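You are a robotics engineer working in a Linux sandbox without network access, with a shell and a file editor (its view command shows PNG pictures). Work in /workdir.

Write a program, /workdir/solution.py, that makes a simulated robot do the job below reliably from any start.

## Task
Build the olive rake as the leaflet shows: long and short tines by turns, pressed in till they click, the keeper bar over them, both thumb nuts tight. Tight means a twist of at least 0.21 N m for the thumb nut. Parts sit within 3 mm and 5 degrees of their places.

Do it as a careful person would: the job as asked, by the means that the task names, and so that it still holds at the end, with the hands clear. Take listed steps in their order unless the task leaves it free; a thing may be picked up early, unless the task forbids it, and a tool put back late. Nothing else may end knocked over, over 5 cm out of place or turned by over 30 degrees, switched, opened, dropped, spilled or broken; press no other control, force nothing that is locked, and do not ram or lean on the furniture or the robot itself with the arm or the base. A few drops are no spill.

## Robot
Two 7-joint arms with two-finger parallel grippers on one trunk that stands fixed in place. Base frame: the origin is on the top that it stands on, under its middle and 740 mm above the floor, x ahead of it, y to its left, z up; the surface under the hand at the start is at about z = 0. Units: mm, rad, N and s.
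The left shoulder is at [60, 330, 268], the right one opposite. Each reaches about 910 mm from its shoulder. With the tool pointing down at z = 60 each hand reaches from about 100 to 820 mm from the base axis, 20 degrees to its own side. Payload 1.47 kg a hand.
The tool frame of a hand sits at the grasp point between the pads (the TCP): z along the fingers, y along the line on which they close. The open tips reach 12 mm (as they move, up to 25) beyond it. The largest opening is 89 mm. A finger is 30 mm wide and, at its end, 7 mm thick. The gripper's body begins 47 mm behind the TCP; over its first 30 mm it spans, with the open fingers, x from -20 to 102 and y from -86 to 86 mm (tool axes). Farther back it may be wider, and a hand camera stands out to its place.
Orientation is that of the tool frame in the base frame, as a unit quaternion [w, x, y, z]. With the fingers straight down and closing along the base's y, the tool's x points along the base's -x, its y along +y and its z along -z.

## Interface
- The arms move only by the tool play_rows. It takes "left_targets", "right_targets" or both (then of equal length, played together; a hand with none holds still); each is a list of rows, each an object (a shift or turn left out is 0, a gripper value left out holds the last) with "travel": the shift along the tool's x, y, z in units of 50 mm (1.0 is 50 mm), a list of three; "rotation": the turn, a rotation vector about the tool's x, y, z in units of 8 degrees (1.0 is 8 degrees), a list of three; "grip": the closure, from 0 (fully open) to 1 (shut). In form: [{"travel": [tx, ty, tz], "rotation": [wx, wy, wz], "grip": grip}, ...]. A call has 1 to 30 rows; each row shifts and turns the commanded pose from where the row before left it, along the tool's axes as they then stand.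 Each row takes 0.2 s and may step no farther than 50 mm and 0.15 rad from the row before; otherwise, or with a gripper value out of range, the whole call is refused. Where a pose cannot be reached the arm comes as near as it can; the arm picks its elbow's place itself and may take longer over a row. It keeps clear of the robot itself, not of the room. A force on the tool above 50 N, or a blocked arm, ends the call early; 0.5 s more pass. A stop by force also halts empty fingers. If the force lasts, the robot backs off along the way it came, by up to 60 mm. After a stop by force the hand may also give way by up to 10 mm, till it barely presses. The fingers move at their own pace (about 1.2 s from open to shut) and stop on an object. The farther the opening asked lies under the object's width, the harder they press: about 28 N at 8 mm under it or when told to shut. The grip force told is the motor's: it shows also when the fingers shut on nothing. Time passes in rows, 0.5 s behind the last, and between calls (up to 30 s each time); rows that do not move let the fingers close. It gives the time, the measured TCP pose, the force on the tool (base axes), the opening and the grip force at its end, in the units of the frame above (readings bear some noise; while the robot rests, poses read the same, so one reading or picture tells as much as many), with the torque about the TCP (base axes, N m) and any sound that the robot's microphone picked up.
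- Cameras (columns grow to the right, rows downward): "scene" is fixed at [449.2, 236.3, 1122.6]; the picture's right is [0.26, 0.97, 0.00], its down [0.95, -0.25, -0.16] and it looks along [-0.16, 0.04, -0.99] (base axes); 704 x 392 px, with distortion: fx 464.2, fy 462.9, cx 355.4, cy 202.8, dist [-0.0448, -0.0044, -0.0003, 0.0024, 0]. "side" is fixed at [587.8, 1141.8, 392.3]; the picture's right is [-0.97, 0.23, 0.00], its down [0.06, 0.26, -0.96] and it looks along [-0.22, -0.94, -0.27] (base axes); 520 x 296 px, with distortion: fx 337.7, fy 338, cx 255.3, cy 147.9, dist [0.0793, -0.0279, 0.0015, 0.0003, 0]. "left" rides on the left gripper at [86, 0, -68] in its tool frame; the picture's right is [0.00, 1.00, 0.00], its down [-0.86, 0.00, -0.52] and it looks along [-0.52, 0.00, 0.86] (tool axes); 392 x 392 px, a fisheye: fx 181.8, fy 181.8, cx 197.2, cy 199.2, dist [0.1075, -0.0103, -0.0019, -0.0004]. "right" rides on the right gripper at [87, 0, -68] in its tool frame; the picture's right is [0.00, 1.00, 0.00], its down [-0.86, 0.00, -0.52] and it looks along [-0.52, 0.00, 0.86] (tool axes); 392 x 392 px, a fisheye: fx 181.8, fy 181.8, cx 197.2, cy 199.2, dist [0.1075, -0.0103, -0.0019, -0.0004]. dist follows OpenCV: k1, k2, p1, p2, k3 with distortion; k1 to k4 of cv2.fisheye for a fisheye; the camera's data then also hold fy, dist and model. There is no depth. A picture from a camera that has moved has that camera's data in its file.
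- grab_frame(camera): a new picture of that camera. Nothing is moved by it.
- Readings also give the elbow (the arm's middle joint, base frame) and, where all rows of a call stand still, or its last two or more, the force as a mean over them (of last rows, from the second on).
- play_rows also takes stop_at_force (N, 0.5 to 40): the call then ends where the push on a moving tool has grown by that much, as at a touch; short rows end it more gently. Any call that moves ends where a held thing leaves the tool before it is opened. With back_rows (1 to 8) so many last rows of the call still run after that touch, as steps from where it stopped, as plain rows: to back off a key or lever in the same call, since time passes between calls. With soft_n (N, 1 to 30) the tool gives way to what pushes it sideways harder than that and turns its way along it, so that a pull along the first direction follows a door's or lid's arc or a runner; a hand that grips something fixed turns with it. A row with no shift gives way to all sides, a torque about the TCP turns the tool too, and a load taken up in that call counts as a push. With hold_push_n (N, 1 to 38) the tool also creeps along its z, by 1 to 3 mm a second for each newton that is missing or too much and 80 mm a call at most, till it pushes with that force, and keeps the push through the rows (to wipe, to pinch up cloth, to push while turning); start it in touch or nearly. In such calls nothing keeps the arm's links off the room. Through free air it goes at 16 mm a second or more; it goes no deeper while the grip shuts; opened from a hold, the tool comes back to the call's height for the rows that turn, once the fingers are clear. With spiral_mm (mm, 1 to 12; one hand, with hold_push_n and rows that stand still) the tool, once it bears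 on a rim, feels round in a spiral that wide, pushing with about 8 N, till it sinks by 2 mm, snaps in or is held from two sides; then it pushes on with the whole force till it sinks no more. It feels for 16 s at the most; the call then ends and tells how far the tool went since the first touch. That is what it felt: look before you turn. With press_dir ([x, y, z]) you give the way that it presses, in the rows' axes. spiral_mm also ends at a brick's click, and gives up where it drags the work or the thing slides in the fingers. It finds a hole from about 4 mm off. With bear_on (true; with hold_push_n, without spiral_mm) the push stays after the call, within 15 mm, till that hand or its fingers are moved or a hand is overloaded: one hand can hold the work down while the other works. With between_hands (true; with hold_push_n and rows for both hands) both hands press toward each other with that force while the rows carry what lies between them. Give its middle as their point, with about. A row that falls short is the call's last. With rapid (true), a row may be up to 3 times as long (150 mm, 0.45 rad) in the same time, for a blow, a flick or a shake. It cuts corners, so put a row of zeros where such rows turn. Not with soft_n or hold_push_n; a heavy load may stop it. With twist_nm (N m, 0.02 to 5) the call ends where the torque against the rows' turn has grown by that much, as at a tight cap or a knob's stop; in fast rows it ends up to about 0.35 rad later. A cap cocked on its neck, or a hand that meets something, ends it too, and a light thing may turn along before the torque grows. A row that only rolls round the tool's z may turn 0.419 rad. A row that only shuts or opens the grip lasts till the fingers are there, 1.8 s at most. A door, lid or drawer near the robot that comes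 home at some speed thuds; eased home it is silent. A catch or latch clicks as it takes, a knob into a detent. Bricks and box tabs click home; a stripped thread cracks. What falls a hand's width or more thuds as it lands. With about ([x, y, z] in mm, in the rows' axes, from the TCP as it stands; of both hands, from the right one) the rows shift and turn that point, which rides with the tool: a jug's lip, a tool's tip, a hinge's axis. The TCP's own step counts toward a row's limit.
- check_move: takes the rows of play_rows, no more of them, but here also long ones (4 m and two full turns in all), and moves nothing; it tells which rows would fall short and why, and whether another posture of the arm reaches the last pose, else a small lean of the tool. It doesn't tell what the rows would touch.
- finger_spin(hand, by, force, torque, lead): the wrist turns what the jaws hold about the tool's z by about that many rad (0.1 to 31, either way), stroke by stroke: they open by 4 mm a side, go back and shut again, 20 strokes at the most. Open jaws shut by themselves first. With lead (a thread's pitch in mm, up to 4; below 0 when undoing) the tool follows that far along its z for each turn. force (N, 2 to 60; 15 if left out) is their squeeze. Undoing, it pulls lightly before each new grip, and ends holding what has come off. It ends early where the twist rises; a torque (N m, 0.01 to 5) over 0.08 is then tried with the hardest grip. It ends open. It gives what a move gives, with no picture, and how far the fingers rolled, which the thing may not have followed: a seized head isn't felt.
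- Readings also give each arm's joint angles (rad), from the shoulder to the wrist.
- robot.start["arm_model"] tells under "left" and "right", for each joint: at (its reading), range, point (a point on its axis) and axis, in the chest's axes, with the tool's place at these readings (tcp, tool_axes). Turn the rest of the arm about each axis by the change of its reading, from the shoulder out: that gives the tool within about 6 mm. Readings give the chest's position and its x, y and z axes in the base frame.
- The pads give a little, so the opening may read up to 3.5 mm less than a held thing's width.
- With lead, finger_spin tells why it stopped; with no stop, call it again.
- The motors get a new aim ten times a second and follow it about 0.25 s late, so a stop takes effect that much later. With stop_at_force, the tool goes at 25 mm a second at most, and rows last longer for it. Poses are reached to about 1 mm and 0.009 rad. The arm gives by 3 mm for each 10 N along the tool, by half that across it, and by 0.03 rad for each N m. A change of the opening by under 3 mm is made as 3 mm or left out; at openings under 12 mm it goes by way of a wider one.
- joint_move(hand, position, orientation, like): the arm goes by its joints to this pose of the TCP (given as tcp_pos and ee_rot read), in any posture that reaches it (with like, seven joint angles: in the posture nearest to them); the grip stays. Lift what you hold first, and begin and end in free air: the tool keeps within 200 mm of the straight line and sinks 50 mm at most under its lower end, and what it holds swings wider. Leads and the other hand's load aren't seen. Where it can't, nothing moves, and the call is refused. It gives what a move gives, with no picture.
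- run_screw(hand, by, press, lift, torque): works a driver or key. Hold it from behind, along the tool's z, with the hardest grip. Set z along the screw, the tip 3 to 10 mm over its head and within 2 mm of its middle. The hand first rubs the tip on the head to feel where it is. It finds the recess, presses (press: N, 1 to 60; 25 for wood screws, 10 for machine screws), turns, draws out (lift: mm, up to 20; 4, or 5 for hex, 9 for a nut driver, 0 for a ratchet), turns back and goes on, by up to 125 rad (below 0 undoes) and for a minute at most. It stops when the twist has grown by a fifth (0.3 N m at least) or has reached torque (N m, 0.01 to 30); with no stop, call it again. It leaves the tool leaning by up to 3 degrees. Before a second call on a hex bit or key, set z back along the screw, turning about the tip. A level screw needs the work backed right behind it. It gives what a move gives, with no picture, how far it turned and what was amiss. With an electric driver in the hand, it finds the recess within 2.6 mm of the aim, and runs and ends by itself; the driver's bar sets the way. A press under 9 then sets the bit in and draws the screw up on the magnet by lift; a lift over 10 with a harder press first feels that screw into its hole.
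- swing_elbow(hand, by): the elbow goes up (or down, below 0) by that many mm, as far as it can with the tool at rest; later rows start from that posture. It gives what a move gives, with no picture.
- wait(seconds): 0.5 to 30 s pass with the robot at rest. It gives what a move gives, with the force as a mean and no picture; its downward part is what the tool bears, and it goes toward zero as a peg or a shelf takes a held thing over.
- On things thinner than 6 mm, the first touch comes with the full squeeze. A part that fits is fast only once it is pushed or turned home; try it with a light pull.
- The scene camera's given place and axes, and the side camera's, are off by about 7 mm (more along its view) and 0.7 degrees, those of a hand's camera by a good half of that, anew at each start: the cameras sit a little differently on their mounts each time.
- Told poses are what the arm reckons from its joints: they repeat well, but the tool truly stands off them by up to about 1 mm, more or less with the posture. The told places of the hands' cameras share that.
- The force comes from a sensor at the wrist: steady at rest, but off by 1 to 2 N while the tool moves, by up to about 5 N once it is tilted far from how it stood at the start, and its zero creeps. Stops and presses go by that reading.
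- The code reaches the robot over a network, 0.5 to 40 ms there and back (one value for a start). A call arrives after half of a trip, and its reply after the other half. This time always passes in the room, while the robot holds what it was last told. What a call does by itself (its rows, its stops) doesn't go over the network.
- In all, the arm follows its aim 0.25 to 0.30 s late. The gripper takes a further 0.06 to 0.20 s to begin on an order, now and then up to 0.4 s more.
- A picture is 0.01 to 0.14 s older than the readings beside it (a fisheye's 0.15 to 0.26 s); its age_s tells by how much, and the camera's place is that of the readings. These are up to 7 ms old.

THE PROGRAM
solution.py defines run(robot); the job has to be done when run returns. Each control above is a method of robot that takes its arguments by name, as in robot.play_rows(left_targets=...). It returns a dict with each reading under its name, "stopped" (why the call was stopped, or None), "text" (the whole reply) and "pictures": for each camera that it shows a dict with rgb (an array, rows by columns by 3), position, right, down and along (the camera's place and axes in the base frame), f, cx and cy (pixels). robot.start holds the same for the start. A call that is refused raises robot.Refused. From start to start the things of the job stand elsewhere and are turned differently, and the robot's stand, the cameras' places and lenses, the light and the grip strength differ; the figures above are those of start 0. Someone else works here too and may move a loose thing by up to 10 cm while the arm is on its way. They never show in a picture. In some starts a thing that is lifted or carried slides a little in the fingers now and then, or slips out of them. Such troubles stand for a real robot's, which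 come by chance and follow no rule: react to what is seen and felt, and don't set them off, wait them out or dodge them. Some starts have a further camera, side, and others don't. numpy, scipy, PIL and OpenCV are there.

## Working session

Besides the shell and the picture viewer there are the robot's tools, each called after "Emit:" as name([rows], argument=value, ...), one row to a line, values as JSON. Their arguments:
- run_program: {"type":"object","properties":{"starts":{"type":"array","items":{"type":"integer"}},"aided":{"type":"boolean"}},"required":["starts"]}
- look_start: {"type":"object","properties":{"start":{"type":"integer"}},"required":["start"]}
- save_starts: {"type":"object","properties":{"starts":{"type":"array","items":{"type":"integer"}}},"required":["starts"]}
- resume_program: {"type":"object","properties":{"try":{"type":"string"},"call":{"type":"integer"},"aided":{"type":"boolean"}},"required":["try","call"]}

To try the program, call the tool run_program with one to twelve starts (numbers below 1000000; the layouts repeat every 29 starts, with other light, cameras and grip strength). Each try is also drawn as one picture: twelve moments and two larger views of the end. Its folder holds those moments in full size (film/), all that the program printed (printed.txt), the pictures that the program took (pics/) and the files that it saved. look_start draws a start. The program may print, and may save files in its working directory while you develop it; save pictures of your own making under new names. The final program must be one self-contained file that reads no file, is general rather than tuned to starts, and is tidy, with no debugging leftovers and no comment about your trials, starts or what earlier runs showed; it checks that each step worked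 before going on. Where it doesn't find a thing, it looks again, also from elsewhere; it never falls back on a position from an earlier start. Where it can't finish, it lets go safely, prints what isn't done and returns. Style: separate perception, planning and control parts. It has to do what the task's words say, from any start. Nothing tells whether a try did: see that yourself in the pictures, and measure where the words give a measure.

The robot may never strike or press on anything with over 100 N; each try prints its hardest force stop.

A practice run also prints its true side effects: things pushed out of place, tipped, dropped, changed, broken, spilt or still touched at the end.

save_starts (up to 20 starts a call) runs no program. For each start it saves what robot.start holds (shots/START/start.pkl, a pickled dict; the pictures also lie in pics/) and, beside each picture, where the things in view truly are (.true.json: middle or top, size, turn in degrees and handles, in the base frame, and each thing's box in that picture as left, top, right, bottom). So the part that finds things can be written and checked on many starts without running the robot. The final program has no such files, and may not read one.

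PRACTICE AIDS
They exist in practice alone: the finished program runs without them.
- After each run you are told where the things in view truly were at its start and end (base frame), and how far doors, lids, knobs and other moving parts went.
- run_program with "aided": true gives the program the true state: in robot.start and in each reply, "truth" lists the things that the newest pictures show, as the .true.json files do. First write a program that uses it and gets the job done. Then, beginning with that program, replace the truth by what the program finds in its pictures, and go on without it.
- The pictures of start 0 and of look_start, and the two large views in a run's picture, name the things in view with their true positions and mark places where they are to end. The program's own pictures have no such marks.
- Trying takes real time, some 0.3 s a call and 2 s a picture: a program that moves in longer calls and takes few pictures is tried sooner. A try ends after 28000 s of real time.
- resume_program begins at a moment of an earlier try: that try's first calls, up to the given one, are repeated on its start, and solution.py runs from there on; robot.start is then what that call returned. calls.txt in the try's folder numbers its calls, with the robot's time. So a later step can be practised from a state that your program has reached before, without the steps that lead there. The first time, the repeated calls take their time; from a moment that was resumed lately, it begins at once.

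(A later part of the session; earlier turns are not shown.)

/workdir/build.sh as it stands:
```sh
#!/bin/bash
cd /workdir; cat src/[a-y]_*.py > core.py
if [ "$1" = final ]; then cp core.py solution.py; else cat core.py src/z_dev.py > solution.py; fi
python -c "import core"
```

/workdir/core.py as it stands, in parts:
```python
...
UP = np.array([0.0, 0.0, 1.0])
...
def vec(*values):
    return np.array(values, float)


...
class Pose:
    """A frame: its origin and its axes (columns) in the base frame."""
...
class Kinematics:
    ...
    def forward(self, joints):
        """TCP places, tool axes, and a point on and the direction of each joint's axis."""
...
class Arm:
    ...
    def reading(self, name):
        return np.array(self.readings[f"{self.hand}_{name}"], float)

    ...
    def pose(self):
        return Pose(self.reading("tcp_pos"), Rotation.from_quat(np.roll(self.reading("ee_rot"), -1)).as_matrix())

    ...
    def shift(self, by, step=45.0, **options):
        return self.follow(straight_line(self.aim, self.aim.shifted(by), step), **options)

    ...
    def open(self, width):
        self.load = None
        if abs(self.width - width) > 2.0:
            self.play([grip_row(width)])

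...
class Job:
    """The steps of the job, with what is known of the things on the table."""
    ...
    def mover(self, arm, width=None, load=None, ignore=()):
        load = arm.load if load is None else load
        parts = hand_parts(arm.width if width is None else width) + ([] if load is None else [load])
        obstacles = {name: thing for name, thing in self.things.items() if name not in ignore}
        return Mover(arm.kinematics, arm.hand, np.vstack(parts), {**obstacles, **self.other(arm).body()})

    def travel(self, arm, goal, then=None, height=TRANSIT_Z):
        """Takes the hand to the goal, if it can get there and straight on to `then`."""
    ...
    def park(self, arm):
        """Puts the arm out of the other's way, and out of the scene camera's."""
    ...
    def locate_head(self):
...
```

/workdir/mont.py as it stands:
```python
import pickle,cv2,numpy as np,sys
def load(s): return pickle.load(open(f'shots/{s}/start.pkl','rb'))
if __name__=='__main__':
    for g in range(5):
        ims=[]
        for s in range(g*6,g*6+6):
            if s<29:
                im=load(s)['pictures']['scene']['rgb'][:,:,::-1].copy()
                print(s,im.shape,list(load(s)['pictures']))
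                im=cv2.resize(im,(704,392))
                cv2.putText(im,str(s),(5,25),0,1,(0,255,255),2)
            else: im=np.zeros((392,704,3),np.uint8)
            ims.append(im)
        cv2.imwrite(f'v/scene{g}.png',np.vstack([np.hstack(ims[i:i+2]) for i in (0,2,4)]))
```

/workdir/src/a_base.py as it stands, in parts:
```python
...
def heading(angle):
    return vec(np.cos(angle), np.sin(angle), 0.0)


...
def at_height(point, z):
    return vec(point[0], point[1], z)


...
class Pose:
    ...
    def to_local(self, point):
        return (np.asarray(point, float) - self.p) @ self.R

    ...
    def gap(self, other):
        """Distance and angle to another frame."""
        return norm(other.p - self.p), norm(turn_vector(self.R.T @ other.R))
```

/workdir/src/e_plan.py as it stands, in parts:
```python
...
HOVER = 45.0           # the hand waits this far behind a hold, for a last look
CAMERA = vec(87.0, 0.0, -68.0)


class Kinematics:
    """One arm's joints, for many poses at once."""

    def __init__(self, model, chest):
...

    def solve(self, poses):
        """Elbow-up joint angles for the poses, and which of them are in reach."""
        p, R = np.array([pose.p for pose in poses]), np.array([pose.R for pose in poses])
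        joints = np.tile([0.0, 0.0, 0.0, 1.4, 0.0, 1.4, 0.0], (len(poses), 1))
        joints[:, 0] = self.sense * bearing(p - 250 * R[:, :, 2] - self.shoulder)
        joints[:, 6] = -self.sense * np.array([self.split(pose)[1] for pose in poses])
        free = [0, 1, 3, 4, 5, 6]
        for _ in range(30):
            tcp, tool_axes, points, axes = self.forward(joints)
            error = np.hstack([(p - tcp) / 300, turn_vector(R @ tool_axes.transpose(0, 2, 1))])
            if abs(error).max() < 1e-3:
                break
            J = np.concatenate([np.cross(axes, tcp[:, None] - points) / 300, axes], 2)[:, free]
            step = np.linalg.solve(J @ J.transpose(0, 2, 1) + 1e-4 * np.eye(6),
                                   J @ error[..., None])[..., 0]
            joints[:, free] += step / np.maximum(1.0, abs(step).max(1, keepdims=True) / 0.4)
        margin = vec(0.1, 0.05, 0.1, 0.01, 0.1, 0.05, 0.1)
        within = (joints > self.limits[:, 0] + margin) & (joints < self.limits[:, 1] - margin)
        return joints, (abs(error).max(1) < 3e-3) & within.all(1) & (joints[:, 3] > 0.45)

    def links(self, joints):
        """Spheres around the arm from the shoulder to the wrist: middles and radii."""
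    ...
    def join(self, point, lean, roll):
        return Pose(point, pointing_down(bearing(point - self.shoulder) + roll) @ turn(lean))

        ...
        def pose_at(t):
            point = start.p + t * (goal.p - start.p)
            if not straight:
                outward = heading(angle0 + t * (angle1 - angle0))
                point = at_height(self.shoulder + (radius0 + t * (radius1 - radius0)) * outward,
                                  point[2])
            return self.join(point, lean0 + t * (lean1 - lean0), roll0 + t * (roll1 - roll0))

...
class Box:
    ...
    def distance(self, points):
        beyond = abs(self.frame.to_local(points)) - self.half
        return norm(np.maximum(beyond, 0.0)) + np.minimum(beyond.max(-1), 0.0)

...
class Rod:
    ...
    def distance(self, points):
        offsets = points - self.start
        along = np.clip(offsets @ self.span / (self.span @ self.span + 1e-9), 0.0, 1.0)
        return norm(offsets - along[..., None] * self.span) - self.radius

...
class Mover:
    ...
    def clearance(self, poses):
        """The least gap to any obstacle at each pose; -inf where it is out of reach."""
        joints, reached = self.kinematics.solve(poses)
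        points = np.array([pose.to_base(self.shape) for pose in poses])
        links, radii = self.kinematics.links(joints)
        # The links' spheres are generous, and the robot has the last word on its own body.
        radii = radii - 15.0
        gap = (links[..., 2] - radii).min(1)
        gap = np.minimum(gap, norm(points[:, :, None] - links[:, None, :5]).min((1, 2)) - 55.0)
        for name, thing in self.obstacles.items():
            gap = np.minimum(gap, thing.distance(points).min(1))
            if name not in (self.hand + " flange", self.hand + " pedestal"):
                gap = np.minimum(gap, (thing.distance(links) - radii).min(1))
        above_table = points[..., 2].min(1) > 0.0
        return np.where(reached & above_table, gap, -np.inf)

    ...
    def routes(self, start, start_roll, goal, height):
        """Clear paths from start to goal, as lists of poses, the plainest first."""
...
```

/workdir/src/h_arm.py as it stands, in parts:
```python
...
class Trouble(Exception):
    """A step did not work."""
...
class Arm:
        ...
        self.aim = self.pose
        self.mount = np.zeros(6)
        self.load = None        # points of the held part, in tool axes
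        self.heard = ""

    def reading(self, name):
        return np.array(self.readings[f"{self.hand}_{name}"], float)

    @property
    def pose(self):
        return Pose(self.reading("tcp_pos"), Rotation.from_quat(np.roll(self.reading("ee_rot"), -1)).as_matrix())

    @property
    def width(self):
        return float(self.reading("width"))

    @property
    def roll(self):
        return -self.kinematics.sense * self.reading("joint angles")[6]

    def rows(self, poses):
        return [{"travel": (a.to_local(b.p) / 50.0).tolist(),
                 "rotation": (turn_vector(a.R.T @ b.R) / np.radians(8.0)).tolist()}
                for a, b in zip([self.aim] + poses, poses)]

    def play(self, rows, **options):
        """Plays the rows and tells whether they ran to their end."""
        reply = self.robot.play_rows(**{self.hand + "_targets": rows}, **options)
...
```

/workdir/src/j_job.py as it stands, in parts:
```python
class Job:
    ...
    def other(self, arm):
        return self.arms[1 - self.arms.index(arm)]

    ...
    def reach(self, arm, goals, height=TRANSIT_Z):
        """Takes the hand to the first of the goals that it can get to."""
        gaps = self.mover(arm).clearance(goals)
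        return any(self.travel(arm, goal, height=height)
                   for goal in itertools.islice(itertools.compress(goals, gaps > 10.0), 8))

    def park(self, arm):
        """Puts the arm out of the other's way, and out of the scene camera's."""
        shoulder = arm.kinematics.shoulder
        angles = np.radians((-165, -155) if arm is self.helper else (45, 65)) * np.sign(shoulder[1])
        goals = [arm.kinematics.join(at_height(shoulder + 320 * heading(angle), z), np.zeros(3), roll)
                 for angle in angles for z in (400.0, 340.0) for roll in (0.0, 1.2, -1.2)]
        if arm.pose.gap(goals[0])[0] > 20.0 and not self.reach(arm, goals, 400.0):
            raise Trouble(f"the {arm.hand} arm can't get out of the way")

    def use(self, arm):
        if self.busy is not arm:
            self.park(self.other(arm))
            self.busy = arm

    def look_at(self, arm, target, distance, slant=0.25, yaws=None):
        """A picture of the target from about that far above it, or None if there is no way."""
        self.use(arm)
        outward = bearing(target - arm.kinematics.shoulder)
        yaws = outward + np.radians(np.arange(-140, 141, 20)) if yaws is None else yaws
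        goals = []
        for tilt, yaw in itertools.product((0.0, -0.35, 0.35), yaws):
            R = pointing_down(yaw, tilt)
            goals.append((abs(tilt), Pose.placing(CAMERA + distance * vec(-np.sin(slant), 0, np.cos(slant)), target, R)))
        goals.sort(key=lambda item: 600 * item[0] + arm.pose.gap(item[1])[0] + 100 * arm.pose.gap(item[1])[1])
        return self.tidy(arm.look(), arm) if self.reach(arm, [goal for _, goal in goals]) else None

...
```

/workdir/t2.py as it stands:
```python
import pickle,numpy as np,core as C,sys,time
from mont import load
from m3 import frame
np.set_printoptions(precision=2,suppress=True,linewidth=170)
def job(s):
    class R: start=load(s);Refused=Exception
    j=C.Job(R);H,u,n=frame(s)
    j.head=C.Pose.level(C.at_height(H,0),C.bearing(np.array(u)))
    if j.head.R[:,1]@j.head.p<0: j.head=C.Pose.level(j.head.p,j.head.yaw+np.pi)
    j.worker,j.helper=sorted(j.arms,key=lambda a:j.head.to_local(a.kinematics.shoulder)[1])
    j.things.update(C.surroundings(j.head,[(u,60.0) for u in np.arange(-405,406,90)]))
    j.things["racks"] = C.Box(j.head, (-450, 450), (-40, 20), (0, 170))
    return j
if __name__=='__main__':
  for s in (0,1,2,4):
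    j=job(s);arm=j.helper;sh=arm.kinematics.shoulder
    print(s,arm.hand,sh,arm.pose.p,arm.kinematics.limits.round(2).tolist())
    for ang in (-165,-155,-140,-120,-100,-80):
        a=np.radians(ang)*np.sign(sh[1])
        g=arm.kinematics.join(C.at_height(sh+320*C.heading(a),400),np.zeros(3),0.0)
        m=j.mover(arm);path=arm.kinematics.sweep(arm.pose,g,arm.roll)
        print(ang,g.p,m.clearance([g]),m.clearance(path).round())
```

View /workdir/v/out.png

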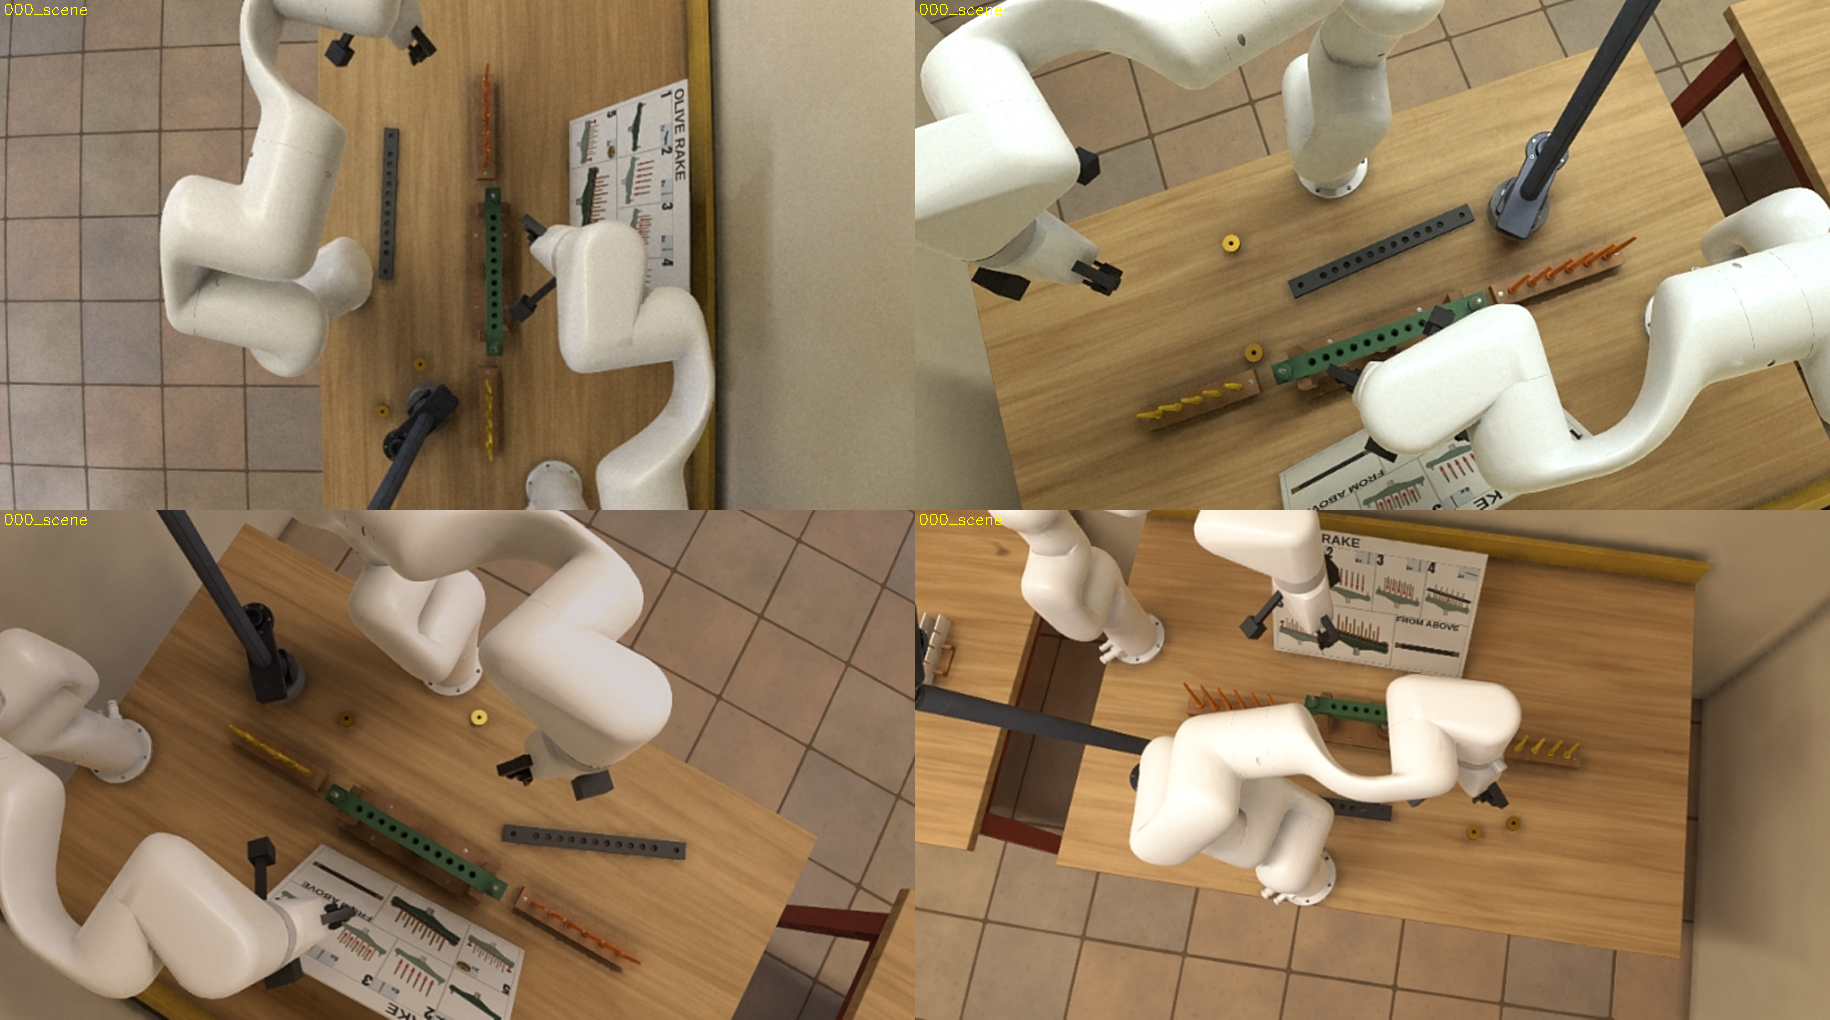

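```bash
cd /workdir; cat > t3.py <<'E'
from t2 import *
for s in (1,4):
    j=job(s);arm=j.helper;k=arm.kinematics
    print(k.sense,k.axes.round(2).tolist())
    for q4 in (1.0,1.1,1.2,1.3,1.4,1.5,1.6):
        p,R,pts,ax=k.forward(np.array([[0,0,0,q4,0,q4,0.]]));print(q4,p[0]-k.shoulder*[1,1,0],R[0][:,2],R[0][:,0],j.head.to_local(p[0]))
    p,R,pts,ax=k.forward(np.array([[2,0,-2,q4,0,q4,0.]]));print(p[0]-k.shoulder*[1,1,0],ax[0,1]*k.sense)
E
python t3.py
```

```text
1.0 [[0.0, 0.0, 1.0], [-0.49, 0.87, 0.0], [0.12, 0.07, 0.99], [-0.8, 0.6, 0.06], [0.6, 0.8, -0.06], [-0.8, 0.6, -0.0], [0.0, 0.0, -1.0]]
1.0 [554.84   0.36 777.59] [ 0.91  0.   -0.42] [0.42 0.   0.91] [ 98.04 527.92 777.59]
1.1 [566.79   0.37 701.57] [ 0.81  0.   -0.59] [0.59 0.   0.81] [ 89.58 536.36 701.57]
1.2 [566.31   0.37 626.64] [ 0.68  0.   -0.74] [0.74 0.   0.68] [ 89.92 536.02 626.64]
1.3 [554.05   0.36 554.97] [ 0.52  0.   -0.86] [0.86 0.   0.52] [ 98.6  527.36 554.97]
1.4 [531.03   0.35 488.5 ] [ 0.34  0.   -0.94] [0.94 0.   0.34] [114.88 511.09 488.5 ]
1.5 [498.62   0.33 428.95] [ 0.14  0.   -0.99] [0.99 0.   0.14] [137.81 488.19 428.95]
1.6 [458.47   0.31 377.69] [-0.06  0.   -1.  ] [ 1.    0.   -0.06] [166.22 459.81 377.69]
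[458.41   0.3  377.71] [-0.91 -0.42  0.  ]
-1.0 [[0.0, 0.0, -1.0], [0.64, 0.77, 0.0], [-0.06, 0.05, -1.0], [0.76, 0.65, -0.01], [-0.63, 0.76, 0.17], [0.77, 0.64, -0.0], [0.0, -0.0, 1.0]]
1.0 [554.84  -0.15 777.72] [ 0.91 -0.   -0.42] [ 0.42 -0.    0.91] [-98.24 528.03 777.72]
1.1 [566.84  -0.14 701.68] [ 0.81 -0.   -0.59] [ 0.59 -0.    0.81] [-89.76 536.52 701.68]
1.2 [566.4   -0.14 626.73] [ 0.68 -0.   -0.74] [ 0.74 -0.    0.68] [-90.07 536.21 626.73]
1.3 [554.17  -0.14 555.02] [ 0.52 -0.   -0.86] [ 0.86 -0.    0.52] [-98.72 527.56 555.02]
1.4 [531.18  -0.14 488.52] [ 0.34 -0.   -0.94] [ 0.94 -0.    0.34] [-114.98  511.31  488.52]
1.5 [498.8   -0.13 428.92] [ 0.14 -0.   -0.99] [ 0.99 -0.    0.14] [-137.88  488.41  428.92]
1.6 [458.66  -0.13 377.63] [-0.06  0.   -1.  ] [ 1.   -0.   -0.06] [-166.26  460.03  377.63]
[458.65  -0.14 377.56] [-0.91  0.42 -0.  ]
```

```bash
cd /workdir; python - <<'E'
import re
p='src/e_plan.py';s=open(p).read()
s=s.replace("gap = np.minimum(gap, (thing.distance(links) - radii).min(1))","gap = np.minimum(gap, (thing.distance(links[:, 2:]) - radii[2:]).min(1))")
open(p,'w').write(s)
E
./build.sh; cat > t3.py <<'E'
from t2 import *
for s in (1,4):
    j=job(s);arm=j.helper;k=arm.kinematics;sh=k.shoulder
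    for z in (340,400,460):
      for r in (200,220,240):
        for roll in (1.57,-1.57):
          gs=[k.join(C.at_height(sh+r*C.heading(np.radians(a)*np.sign(sh[1])),z),np.zeros(3),roll) for a in range(-45,136,15)]
          print(z,r,roll,j.mover(arm,10.).clearance(gs).round(),k.solve(gs[:1])[0][0])
E
python t3.py
```

```text
340 200 1.57 [43. 44. 60. 74. 78. 61. 62. 61. 68. 59. 45. 31. 19.] [ 0.79 -0.96  0.    2.44  0.    1.66 -1.57]
340 200 -1.57 [43. 44. 60. 74. 70. 61. 62. 61. 68. 59. 45. 31. 19.] [ 0.78 -0.96  0.    2.44  0.    1.66  1.57]
340 220 1.57 [43. 45. 63. 79. 61. 42. 42. 42. 53. 60. 47. 35. 25.] [ 0.79 -0.89  0.    2.41  0.    1.62 -1.57]
340 220 -1.57 [43. 45. 63. 69. 53. 42. 42. 42. 61. 60. 47. 35. 25.] [ 0.78 -0.89  0.    2.41  0.    1.62  1.57]
340 240 1.57 [43. 47. 67. 82. 43. 23. 22. 23. 35. 55. 50. 39. 30.] [ 0.79 -0.82  0.    2.38  0.    1.58 -1.57]
340 240 -1.57 [43. 47. 67. 55. 35. 23. 22. 23. 43. 61. 50. 38. 30.] [ 0.78 -0.82  0.    2.38  0.    1.58  1.57]
400 200 1.57 [ 96.  99. 100.  99.  78.  61.  62.  61.  70.  60.  48.  35.  25.] [ 0.78 -0.88  0.    2.23  0.    1.8  -1.57]
400 200 -1.57 [ 96.  99. 100.  84.  70.  61.  62.  61.  70.  60.  48.  35.  25.] [ 0.78 -0.88  0.    2.23  0.    1.8   1.57]
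400 220 1.57 [95. 98. 98. 96. 61. 42. 42. 42. 53. 61. 50. 39. 30.] [ 0.78 -0.82  0.    2.2   0.    1.76 -1.57]
400 220 -1.57 [95. 98. 98. 69. 53. 42. 42. 42. 61. 61. 50. 38. 30.] [ 0.78 -0.82  0.    2.2   0.    1.76  1.57]
400 240 1.57 [93. 96. 97. 82. 43. 23. 22. 23. 35. 55. 52. 42. 34.] [ 0.78 -0.75  0.    2.17  0.    1.73 -1.57]
400 240 -1.57 [93. 96. 93. 55. 35. 23. 22. 23. 43. 62. 52. 42. 34.] [ 0.78 -0.75  0.    2.17  0.    1.73  1.57]
460 200 1.57 [94. 97. 97. 97. 78. 61. 62. 61. 70. 61. 51. 40. 32.] [ 0.78 -0.78  0.    1.99  0.    1.93 -1.57]
460 200 -1.57 [94. 97. 97. 84. 70. 61. 62. 61. 70. 61. 51. 40. 32.] [ 0.78 -0.78  0.    1.99  0.    1.93  1.57]
460 220 1.57 [93. 95. 96. 95. 61. 42. 42. 42. 53. 62. 52. 43. 36.] [ 0.78 -0.73  0.    1.97  0.    1.9  -1.57]
460 220 -1.57 [93. 95. 96. 69. 53. 42. 42. 42. 61. 62. 52. 43. 36.] [ 0.78 -0.73  0.    1.97  0.    1.9   1.57]
460 240 1.57 [91. 93. 94. 82. 43. 23. 22. 23. 35. 55. 54. 46. 40.] [ 0.78 -0.67  0.    1.94  0.    1.87 -1.57]
460 240 -1.57 [91. 93. 93. 55. 35. 23. 22. 23. 43. 62. 54. 46. 40.] [ 0.78 -0.67  0.    1.94  0.    1.87  1.57]
340 200 1.57 [43. 44. 60. 74. 70. 61. 62. 61. 68. 59. 45. 31. 19.] [ 0.79 -0.96  0.    2.44 -0.    1.66  1.57]
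340 200 -1.57 [43. 44. 60. 74. 78. 61. 62. 61. 68. 59. 45. 31. 19.] [ 0.79 -0.96  0.    2.44 -0.    1.66 -1.57]
340 220 1.57 [43. 45. 63. 69. 53. 42. 42. 42. 61. 60. 47. 35. 25.] [ 0.79 -0.89  0.    2.41 -0.    1.62  1.57]
340 220 -1.57 [43. 45. 63. 79. 61. 42. 42. 42. 53. 60. 47. 35. 25.] [ 0.79 -0.89  0.    2.41 -0.    1.62 -1.57]
340 240 1.57 [43. 47. 67. 55. 35. 23. 22. 23. 43. 61. 50. 38. 30.] [ 0.79 -0.82  0.    2.38 -0.    1.58  1.57]
340 240 -1.57 [43. 47. 67. 82. 43. 23. 22. 23. 35. 55. 50. 38. 30.] [ 0.79 -0.82  0.    2.38 -0.    1.58 -1.57]
400 200 1.57 [ 96.  99. 100.  84.  70.  61.  62.  61.  70.  60.  48.  35.  25.] [ 0.79 -0.88  0.    2.23 -0.    1.8   1.57]
400 200 -1.57 [ 96.  99. 100.  99.  78.  61.  62.  61.  70.  60.  48.  35.  25.] [ 0.79 -0.88  0.    2.23 -0.    1.8  -1.57]
400 220 1.57 [95. 98. 98. 69. 53. 42. 42. 42. 61. 61. 50. 38. 30.] [ 0.79 -0.82  0.    2.2  -0.    1.76  1.57]
400 220 -1.57 [95. 98. 98. 96. 61. 42. 42. 42. 53. 61. 50. 38. 30.] [ 0.79 -0.82  0.    2.2  -0.    1.76 -1.57]
400 240 1.57 [93. 96. 93. 55. 35. 23. 22. 23. 43. 62. 52. 42. 34.] [ 0.79 -0.75  0.    2.17 -0.    1.73  1.57]
400 240 -1.57 [93. 96. 97. 82. 43. 23. 22. 23. 35. 55. 52. 42. 34.] [ 0.79 -0.75  0.    2.17 -0.    1.73 -1.57]
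460 200 1.57 [94. 97. 97. 84. 70. 61. 62. 61. 70. 61. 51. 40. 32.] [ 0.79 -0.78  0.    1.99 -0.    1.93  1.57]
460 200 -1.57 [94. 97. 97. 97. 78. 61. 62. 61. 70. 61. 51. 40. 32.] [ 0.79 -0.78  0.    1.99 -0.    1.93 -1.57]
460 220 1.57 [93. 95. 96. 69. 53. 42. 42. 42. 61. 62. 52. 43. 36.] [ 0.79 -0.73  0.    1.97 -0.    1.9   1.57]
460 220 -1.57 [93. 95. 96. 95. 61. 42. 42. 42. 53. 62. 52. 43. 36.] [ 0.79 -0.72  0.    1.97 -0.    1.9  -1.57]
460 240 1.57 [91. 93. 93. 55. 35. 23. 22. 23. 43. 62. 54. 46. 40.] [ 0.79 -0.67  0.    1.94 -0.    1.87  1.57]
460 240 -1.57 [91. 93. 94. 82. 43. 23. 22. 23. 35. 55. 54. 46. 40.] [ 0.79 -0.67  0.    1.93 -0.    1.87 -1.57]
```

```bash
cd /workdir; cat core.py > solution.py; cat >> solution.py <<'E'

def run(robot):
    job = Job(robot)
    job.locate_head()
    job.park(job.worker)
    arm = job.helper
    q = vec(0.44, 0, 0, 1.57, 0, 1.57, 0)
    p, R, _, _ = arm.kinematics.forward(q[None])
    print(job.travel(arm, Pose(p[0], R[0]), height=400.0), arm.reading("joint angles"), arm.pose.p)
    for like in (q + vec(-2.4, 0, 2.4, 0, 0, 0, 0), q):
        try:
            r = robot.joint_move(hand=arm.hand, position=arm.reading("tcp_pos").tolist(), orientation=arm.reading("ee_rot").tolist(), like=like.tolist())
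            arm.readings.update(r)
            print(r["text"][:300], arm.reading("joint angles"), arm.pose.p)
            job.worker.shift(UP * 10)
            print(arm.reading("joint angles"))
            robot.grab_frame(camera="scene")
        except robot.Refused as e:
            print("refused", e)
E
```

```text
(no output)
```

Emit:
run_program(starts=[1,4])

```text
start 1: the program ran to its end; ended at 15 s after 10 calls; force stops 0; side effects: none; picture: runs/018_start1/film.png
truly, at the start (base frame, mm): keeper bar middle [259.0, 383.0, 6.0], turned 42.0 degrees; long tine middle [590.0, 407.0, 89.0], turned -135.0 degrees; long tine middle [566.0, 383.0, 89.0], turned -135.0 degrees; long tine middle [542.0, 359.0, 89.0], turned -135.0 degrees; long tine middle [518.0, 335.0, 89.0], turned -135.0 degrees; long tine middle [494.0, 311.0, 89.0], turned -135.0 degrees; long tine middle [470.0, 287.0, 89.0], turned -135.0 degrees; short tine middle [133.0, -51.0, 69.0], turned -135.0 degrees; short tine middle [109.0, -75.0, 69.0], turned -135.0 degrees; short tine middle [85.0, -99.0, 69.0], turned -135.0 degrees; short tine middle [61.0, -123.0, 69.0], turned -135.0 degrees; short tine middle [37.0, -147.0, 69.0], turned -135.0 degrees; thumb nut middle [53.0, 81.0, 8.0], turned -151.0 degrees; thumb nut middle [-83.0, 67.0, 8.0], turned 15.0 degrees; rake head middle [311.0, 113.0, 88.0], turned -135.0 degrees; leaflet middle [593.0, 8.0, 133.0], turned -136.0 degrees
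truly, at the end (base frame, mm): keeper bar middle [259.0, 383.0, 6.0], turned 42.0 degrees; long tine middle [590.0, 407.0, 89.0], turned -135.0 degrees; long tine middle [566.0, 383.0, 89.0], turned -135.0 degrees; long tine middle [542.0, 359.0, 89.0], turned -135.0 degrees; long tine middle [518.0, 335.0, 89.0], turned -135.0 degrees; long tine middle [494.0, 311.0, 89.0], turned -135.0 degrees; long tine middle [470.0, 287.0, 89.0], turned -135.0 degrees; short tine middle [133.0, -51.0, 69.0], turned -135.0 degrees; short tine middle [109.0, -75.0, 69.0], turned -135.0 degrees; short tine middle [85.0, -99.0, 69.0], turned -135.0 degrees; short tine middle [61.0, -123.0, 69.0], turned -135.0 degrees; short tine middle [37.0, -147.0, 69.0], turned -135.0 degrees; thumb nut middle [53.0, 81.0, 8.0], turned -151.0 degrees; thumb nut middle [-83.0, 67.0, 8.0], turned 15.0 degrees; leaflet middle [593.0, 8.0, 133.0], turned -136.0 degrees; rake head middle [311.0, 113.0, 88.0], turned -135.0 degrees
True [ 0.284 -0.003  0.154  1.576  0.     1.566  0.003] [ 486.7 -129.9  391.7]
clock: 12.9
left_tcp_pos: [286.8, 556.2, 399.8]
left_ee_rot: [0.001, 0.924, 0.383, 0.0]
left_wrist_force: [0.2, 0.0, 0.3]
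left_moment: [0.01, 0.03, 0.0]
left_width: 88.9
left_gripper_force: 0.1
left_joint angles: [-0.904, -0.501, 0.082, 2.014, 0.042, 1.625, -0.042]
left_elbow: [5.0, 253.3, 550.1]
ri [ 0.286 -0.005  0.154  1.58   0.     1.562  0.002] [ 486.4 -129.7  391. ]
[ 0.286 -0.005  0.154  1.58   0.     1.562  0.002]
clock: 14.6
left_tcp_pos: [286.7, 556.0, 409.6]
left_ee_rot: [0.001, 0.924, 0.383, 0.0]
left_wrist_force: [-0.2, 0.1, 0.0]
left_moment: [-0.02, -0.04, 0.0]
left_width: 88.9
left_gripper_force: 0.0
left_joint angles: [-0.904, -0.49, 0.08, 1.977, 0.04, 1.653, -0.04]
left_elbow: [6.1, 255.1, 551.0]
rig [ 0.284 -0.005  0.154  1.58   0.     1.562  0.002] [ 486.4 -129.7  391. ]
[ 0.286 -0.005  0.154  1.58   0.     1.562  0.002]

start 4: the program ran to its end; ended at 15 s after 10 calls; force stops 0; side effects: none; picture: runs/018_start4/film.png
truly, at the start (base frame, mm): keeper bar middle [164.0, -181.0, 6.0], turned -40.0 degrees; long tine middle [18.0, 166.0, 89.0], turned -45.0 degrees; long tine middle [42.0, 142.0, 89.0], turned -45.0 degrees; long tine middle [66.0, 118.0, 89.0], turned -45.0 degrees; long tine middle [90.0, 94.0, 89.0], turned -45.0 degrees; long tine middle [114.0, 70.0, 89.0], turned -45.0 degrees; long tine middle [138.0, 46.0, 89.0], turned -45.0 degrees; short tine middle [475.0, -291.0, 69.0], turned -45.0 degrees; short tine middle [499.0, -315.0, 69.0], turned -45.0 degrees; short tine middle [523.0, -340.0, 69.0], turned -45.0 degrees; short tine middle [547.0, -364.0, 69.0], turned -45.0 degrees; short tine middle [571.0, -388.0, 69.0], turned -45.0 degrees; thumb nut middle [416.0, -298.0, 8.0], turned 169.0 degrees; thumb nut middle [266.0, -421.0, 8.0], turned -67.0 degrees; rake head middle [311.0, -113.0, 88.0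], turned -45.0 degrees; leaflet middle [462.0, 31.0, 133.0], turned -37.0 degrees
truly, at the end (base frame, mm): keeper bar middle [164.0, -181.0, 6.0], turned -40.0 degrees; long tine middle [18.0, 166.0, 89.0], turned -45.0 degrees; long tine middle [42.0, 142.0, 89.0], turned -45.0 degrees; long tine middle [66.0, 118.0, 89.0], turned -45.0 degrees; long tine middle [90.0, 94.0, 89.0], turned -45.0 degrees; long tine middle [114.0, 70.0, 89.0], turned -45.0 degrees; long tine middle [138.0, 46.0, 89.0], turned -45.0 degrees; short tine middle [475.0, -291.0, 69.0], turned -45.0 degrees; short tine middle [499.0, -315.0, 69.0], turned -45.0 degrees; short tine middle [523.0, -340.0, 69.0], turned -45.0 degrees; short tine middle [547.0, -364.0, 69.0], turned -45.0 degrees; short tine middle [571.0, -388.0, 69.0], turned -45.0 degrees; thumb nut middle [416.0, -298.0, 8.0], turned 169.0 degrees; thumb nut middle [266.0, -421.0, 8.0], turned -67.0 degrees; leaflet middle [462.0, 31.0, 133.0], turned -37.0 degrees; rake head middle [311.0, -113.0, 88.0], turned -45.0 degrees
True [ 0.461 -0.002 -0.019  1.573 -0.002  1.566  0.005] [486.9 129.2 392.2]
clock: 12.9
left_tcp_pos: [486.7, 128.9, 392.8]
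left_ee_rot: [-0.001, 0.976, -0.218, 0.002]
left_wrist_force: [0.0, 0.2, 0.0]
left_moment: [-0.03, -0.01, -0.01]
left_width: 88.9
left_gripper_force: 0.1
left_joint angles: [0.461, 0.0, -0.019, 1.569, -0.003, 1.569, 0.002]
left_elbow: [107.1, 308.0, 56 [ 0.461  0.    -0.019  1.569 -0.003  1.569  0.002] [486.7 128.9 392.8]
[ 0.461  0.    -0.019  1.569 -0.003  1.569  0.002]
clock: 14.5
left_tcp_pos: [486.7, 128.9, 392.9]
left_ee_rot: [-0.001, 0.976, -0.218, 0.002]
left_wrist_force: [-0.1, 0.3, 0.0]
left_moment: [-0.04, -0.02, -0.01]
left_width: 88.9
left_gripper_force: 0.1
left_joint angles: [0.461, 0.0, -0.019, 1.569, -0.003, 1.569, 0.002]
left_elbow: [107.1, 308.0, 5 [ 0.461  0.    -0.019  1.569 -0.003  1.569  0.002] [486.7 128.9 392.9]
[ 0.461  0.    -0.019  1.569 -0.003  1.569  0.002]
```

```bash
cd /workdir; cat core.py > solution.py; cat >> solution.py <<'E'

def run(robot):
    job = Job(robot)
    job.locate_head()
    job.park(job.worker)
    arm = job.helper
    q = vec(0.44, 0, 0, 1.57, 0, 1.57, 0)
    def fk(q):
        p, R, _, _ = arm.kinematics.forward(q[None]); return Pose(p[0], R[0])
    print(job.travel(arm, fk(q), height=400.0), arm.reading("joint angles"), arm.pose.p)
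    def jm(like):
        g = fk(like)
        try:
            r = robot.joint_move(hand=arm.hand, position=g.p.tolist(), orientation=np.roll(Rotation.from_matrix(g.R).as_quat(), 1).tolist(), like=like.tolist())
            arm.readings.update(r)
            print(like, r["clock"], r["stopped"], arm.reading("joint angles"), arm.pose.p)
        except robot.Refused as e:
            print("refused", e)
    jm(vec(-2.0, 0.15, 2.44, 1.6, 0.1, 1.65, 0))
    jm(vec(-1.5, 0.3, 1.9, 1.6, 0.3, 1.65, 0))
    jm(vec(-2.6, 0.3, 2.95, 1.8, 0., 1.64, 0))
    jm(q)
    for by in (-10, -15, 25):
        try:
            r = robot.swing_elbow(hand=arm.hand, by=by); arm.readings.update(r)
            print(by, r["stopped"], arm.reading("joint angles"), arm.reading("elbow"))
        except robot.Refused as e:
            print("refused", e)
E
```

```text
(no output)
```

Emit:
run_program(starts=[1])

```text
start 1: the program ran to its end; ended at 23 s after 11 calls; force stops 0; side effects: none; picture: runs/019_start1/film.png
truly, at the start (base frame, mm): keeper bar middle [259.0, 383.0, 6.0], turned 42.0 degrees; long tine middle [590.0, 407.0, 89.0], turned -135.0 degrees; long tine middle [566.0, 383.0, 89.0], turned -135.0 degrees; long tine middle [542.0, 359.0, 89.0], turned -135.0 degrees; long tine middle [518.0, 335.0, 89.0], turned -135.0 degrees; long tine middle [494.0, 311.0, 89.0], turned -135.0 degrees; long tine middle [470.0, 287.0, 89.0], turned -135.0 degrees; short tine middle [133.0, -51.0, 69.0], turned -135.0 degrees; short tine middle [109.0, -75.0, 69.0], turned -135.0 degrees; short tine middle [85.0, -99.0, 69.0], turned -135.0 degrees; short tine middle [61.0, -123.0, 69.0], turned -135.0 degrees; short tine middle [37.0, -147.0, 69.0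], turned -135.0 degrees; thumb nut middle [53.0, 81.0, 8.0], turned -151.0 degrees; thumb nut middle [-83.0, 67.0, 8.0], turned 15.0 degrees; rake head middle [311.0, 113.0, 88.0], turned -135.0 degrees; leaflet middle [593.0, 8.0, 133.0], turned -136.0 degrees
truly, at the end (base frame, mm): keeper bar middle [259.0, 383.0, 6.0], turned 42.0 degrees; long tine middle [590.0, 407.0, 89.0], turned -135.0 degrees; long tine middle [566.0, 383.0, 89.0], turned -135.0 degrees; long tine middle [542.0, 359.0, 89.0], turned -135.0 degrees; long tine middle [518.0, 335.0, 89.0], turned -135.0 degrees; long tine middle [494.0, 311.0, 89.0], turned -135.0 degrees; long tine middle [470.0, 287.0, 89.0], turned -135.0 degrees; short tine middle [133.0, -51.0, 69.0], turned -135.0 degrees; short tine middle [109.0, -75.0, 69.0], turned -135.0 degrees; short tine middle [85.0, -99.0, 69.0], turned -135.0 degrees; short tine middle [61.0, -123.0, 69.0], turned -135.0 degrees; short tine middle [37.0, -147.0, 69.0], turned -135.0 degrees; thumb nut middle [53.0, 81.0, 8.0], turned -151.0 degrees; thumb nut middle [-83.0, 67.0, 8.0], turned 15.0 degrees; leaflet middle [593.0, 8.0, 133.0], turned -136.0 degrees; rake head middle [311.0, 113.0, 88.0], turned -135.0 degrees
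True [0.284 0.    0.152 1.571 0.002 1.569 0.   ] [ 486.5 -129.7  391.9]
[-2.    0.15  2.44  1.6   0.1   1.65  0.  ] 13.1 None [-1.854  0.175  2.323  1.602  0.066  1.646  0.028] [ 443.9 -135.4  428.2]
[-1.5   0.3   1.9   1.6   0.3   1.65  0.  ] 14.3 None [-1.464  0.337  1.897  1.604  0.264  1.641  0.03 ] [ 444.9 -131.9  444.3]
[-2.6   0.3   2.95  1.8   0.    1.64  0.  ] 16.2 None [-2.435  0.314  2.819  1.801 -0.038  1.641  0.038] [ 415.6 -205.9  416. ]
[0.44 0.   0.   1.57 0.   1.57 0.  ] 20.1 None [ 0.094  0.002  0.346  1.567  0.002  1.571 -0.005] [ 486.5 -129.4  392.2]
-10 None [ 0.093  0.002  0.346  1.569  0.002  1.571 -0.005] [ 108.  -307.8  561. ]
-15 None [ 0.093  0.002  0.346  1.567  0.002  1.571 -0.005] [ 108.  -307.8  561. ]
25 None [ 0.093  0.002  0.346  1.567  0.002  1.571 -0.005] [ 108.  -307.8  561. ]
```

```bash
cd /workdir; python - <<'E'
p='src/j_job.py';s=open(p).read()
a=s.index('    def park(self, arm):');b=s.index('    def look_at(')
s=s[:a]+'''    def park(self, arm):
        """Puts the arm out of the other's way, and out of the scene camera's."""
        kinematics = arm.kinematics
        if arm is self.helper:
            if arm.stowed:
                return
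            goals = [kinematics.pose_at(STANDBY)]
        else:
            goals = [kinematics.join(at_height(kinematics.shoulder + 320 * heading(angle), z), np.zeros(3), roll)
                     for angle in np.radians((45, 65)) * np.sign(kinematics.shoulder[1])
                     for z in (400.0, 340.0) for roll in (0.0, 1.2, -1.2)]
        if arm.pose.gap(goals[0])[0] > 20.0 and not self.reach(arm, goals, 400.0):
            raise Trouble(f"the {arm.hand} arm can't get out of the way")
        if arm is self.helper:
            arm.assume(STOWED)

    def use(self, arm):
        if self.busy is not arm:
            self.park(self.other(arm))
            self.busy = arm
        if arm.stowed:
            arm.assume(STANDBY)

'''+s[b:]
open(p,'w').write(s)
p='src/e_plan.py';s=open(p).read()
s=s.replace('''CAMERA = vec(87.0, 0.0, -68.0)
''','''CAMERA = vec(87.0, 0.0, -68.0)

# The idle arm's joints. Stowed, its bulky shoulder housing is turned away from the middle.
STANDBY = vec(0.44, 0.0, 0.0, 1.57, 0.0, 1.57, 0.0)
STOWED = vec(-2.0, 0.15, 2.44, 1.6, 0.1, 1.65, 0.0)
''')
s=s.replace('''    def solve(self, poses):''','''    def pose_at(self, joints):
        places, tool_axes, _, _ = self.forward(joints[None])
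        return Pose(places[0], tool_axes[0])

    def solve(self, poses):''')
open(p,'w').write(s)
p='src/h_arm.py';s=open(p).read()
s=s.replace('''    def rows(self, poses):''','''    @property
    def stowed(self):
        return abs(self.reading("joint angles")[2]) > 1.5

    def assume(self, joints):
        goal = self.kinematics.pose_at(joints)
        orientation = np.roll(Rotation.from_matrix(goal.R).as_quat(), 1)
        self.readings.update(self.robot.joint_move(hand=self.hand, position=goal.p.tolist(),
                                                   orientation=orientation.tolist(), like=joints.tolist()))
        self.aim = self.pose

    def rows(self, poses):''')
open(p,'w').write(s)
E
./build.sh; cat > t3.py <<'E'
from t2 import *
for s in range(49):
    j=job(s);out=[]
    arm=j.helper;t=time.time()
    g=arm.kinematics.pose_at(C.STANDBY)
    r=next(j.mover(arm).routes(arm.aim,arm.roll,g,400.),None)
    print(s,None if r is None else len(r),j.mover(arm).clearance([g,arm.aim]).round(),round(time.time()-t,1),end=' | ')
E
python t3.py
```

```text
0 21 [66. 67.] 0.0 | 1 21 [67. 64.] 0.0 | 2 21 [ 66. 134.] 0.0 | 3 21 [67. 86.] 0.0 | 4 21 [67. 46.] 0.1 | 5 21 [67. 71.] 0.0 | 6 21 [ 67. 127.] 0.0 | 7 21 [67. 90.] 0.0 | 8 21 [67. 20.] 0.0 | 9 21 [67. 74.] 0.1 | 10 21 [67. 78.] 0.0 | 11 21 [67. 50.] 0.0 | 12 21 [67. 50.] 0.0 | 13 21 [67. 27.] 0.0 | 14 21 [67. 85.] 0.0 | 15 21 [67. 86.] 0.0 | 16 21 [67. 96.] 0.0 | 17 21 [ 67. 128.] 0.0 | 18 21 [67. 98.] 0.0 | 19 21 [ 67. 131.] 0.0 | 20 21 [ 67. 109.] 0.0 | 21 21 [67. 79.] 0.0 | 22 21 [ 67. 136.] 0.0 | 23 21 [67. 82.] 0.0 | 24 21 [ 67. 136.] 0.0 | 25 21 [67. 79.] 0.0 | 26 21 [67. 46.] 0.0 | 27 21 [67. 73.] 0.0 | 28 21 [67. 76.] 0.0 | 29 21 [ 67. 129.] 0.0 | 30 21 [67. 66.] 0.0 | 31 21 [66. 78.] 0.0 | 32 21 [ 67.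 125.] 0.0 | 33 21 [67. 67.] 0.0 | 34 21 [67. 69.] 0.0 | 35 21 [67. 58.] 0.0 | 36 21 [67. 85.] 0.0 | 37 21 [67. 63.] 0.0 | 38 21 [ 67. 135.] 0.0 | 39 21 [66. 70.] 0.0 | 40 21 [67. 61.] 0.0 | 41 21 [67. 63.] 0.0 | 42 21 [ 67. 123.] 0.0 | 43 21 [66. 79.] 0.0 | 44 21 [ 67. 123.] 0.0 | 45 21 [ 66. 120.] 0.0 | 46 21 [ 67. 125.] 0.0 | 47 21 [66. 61.] 0.0 | 48 21 [67. 65.] 0.0 | 
```

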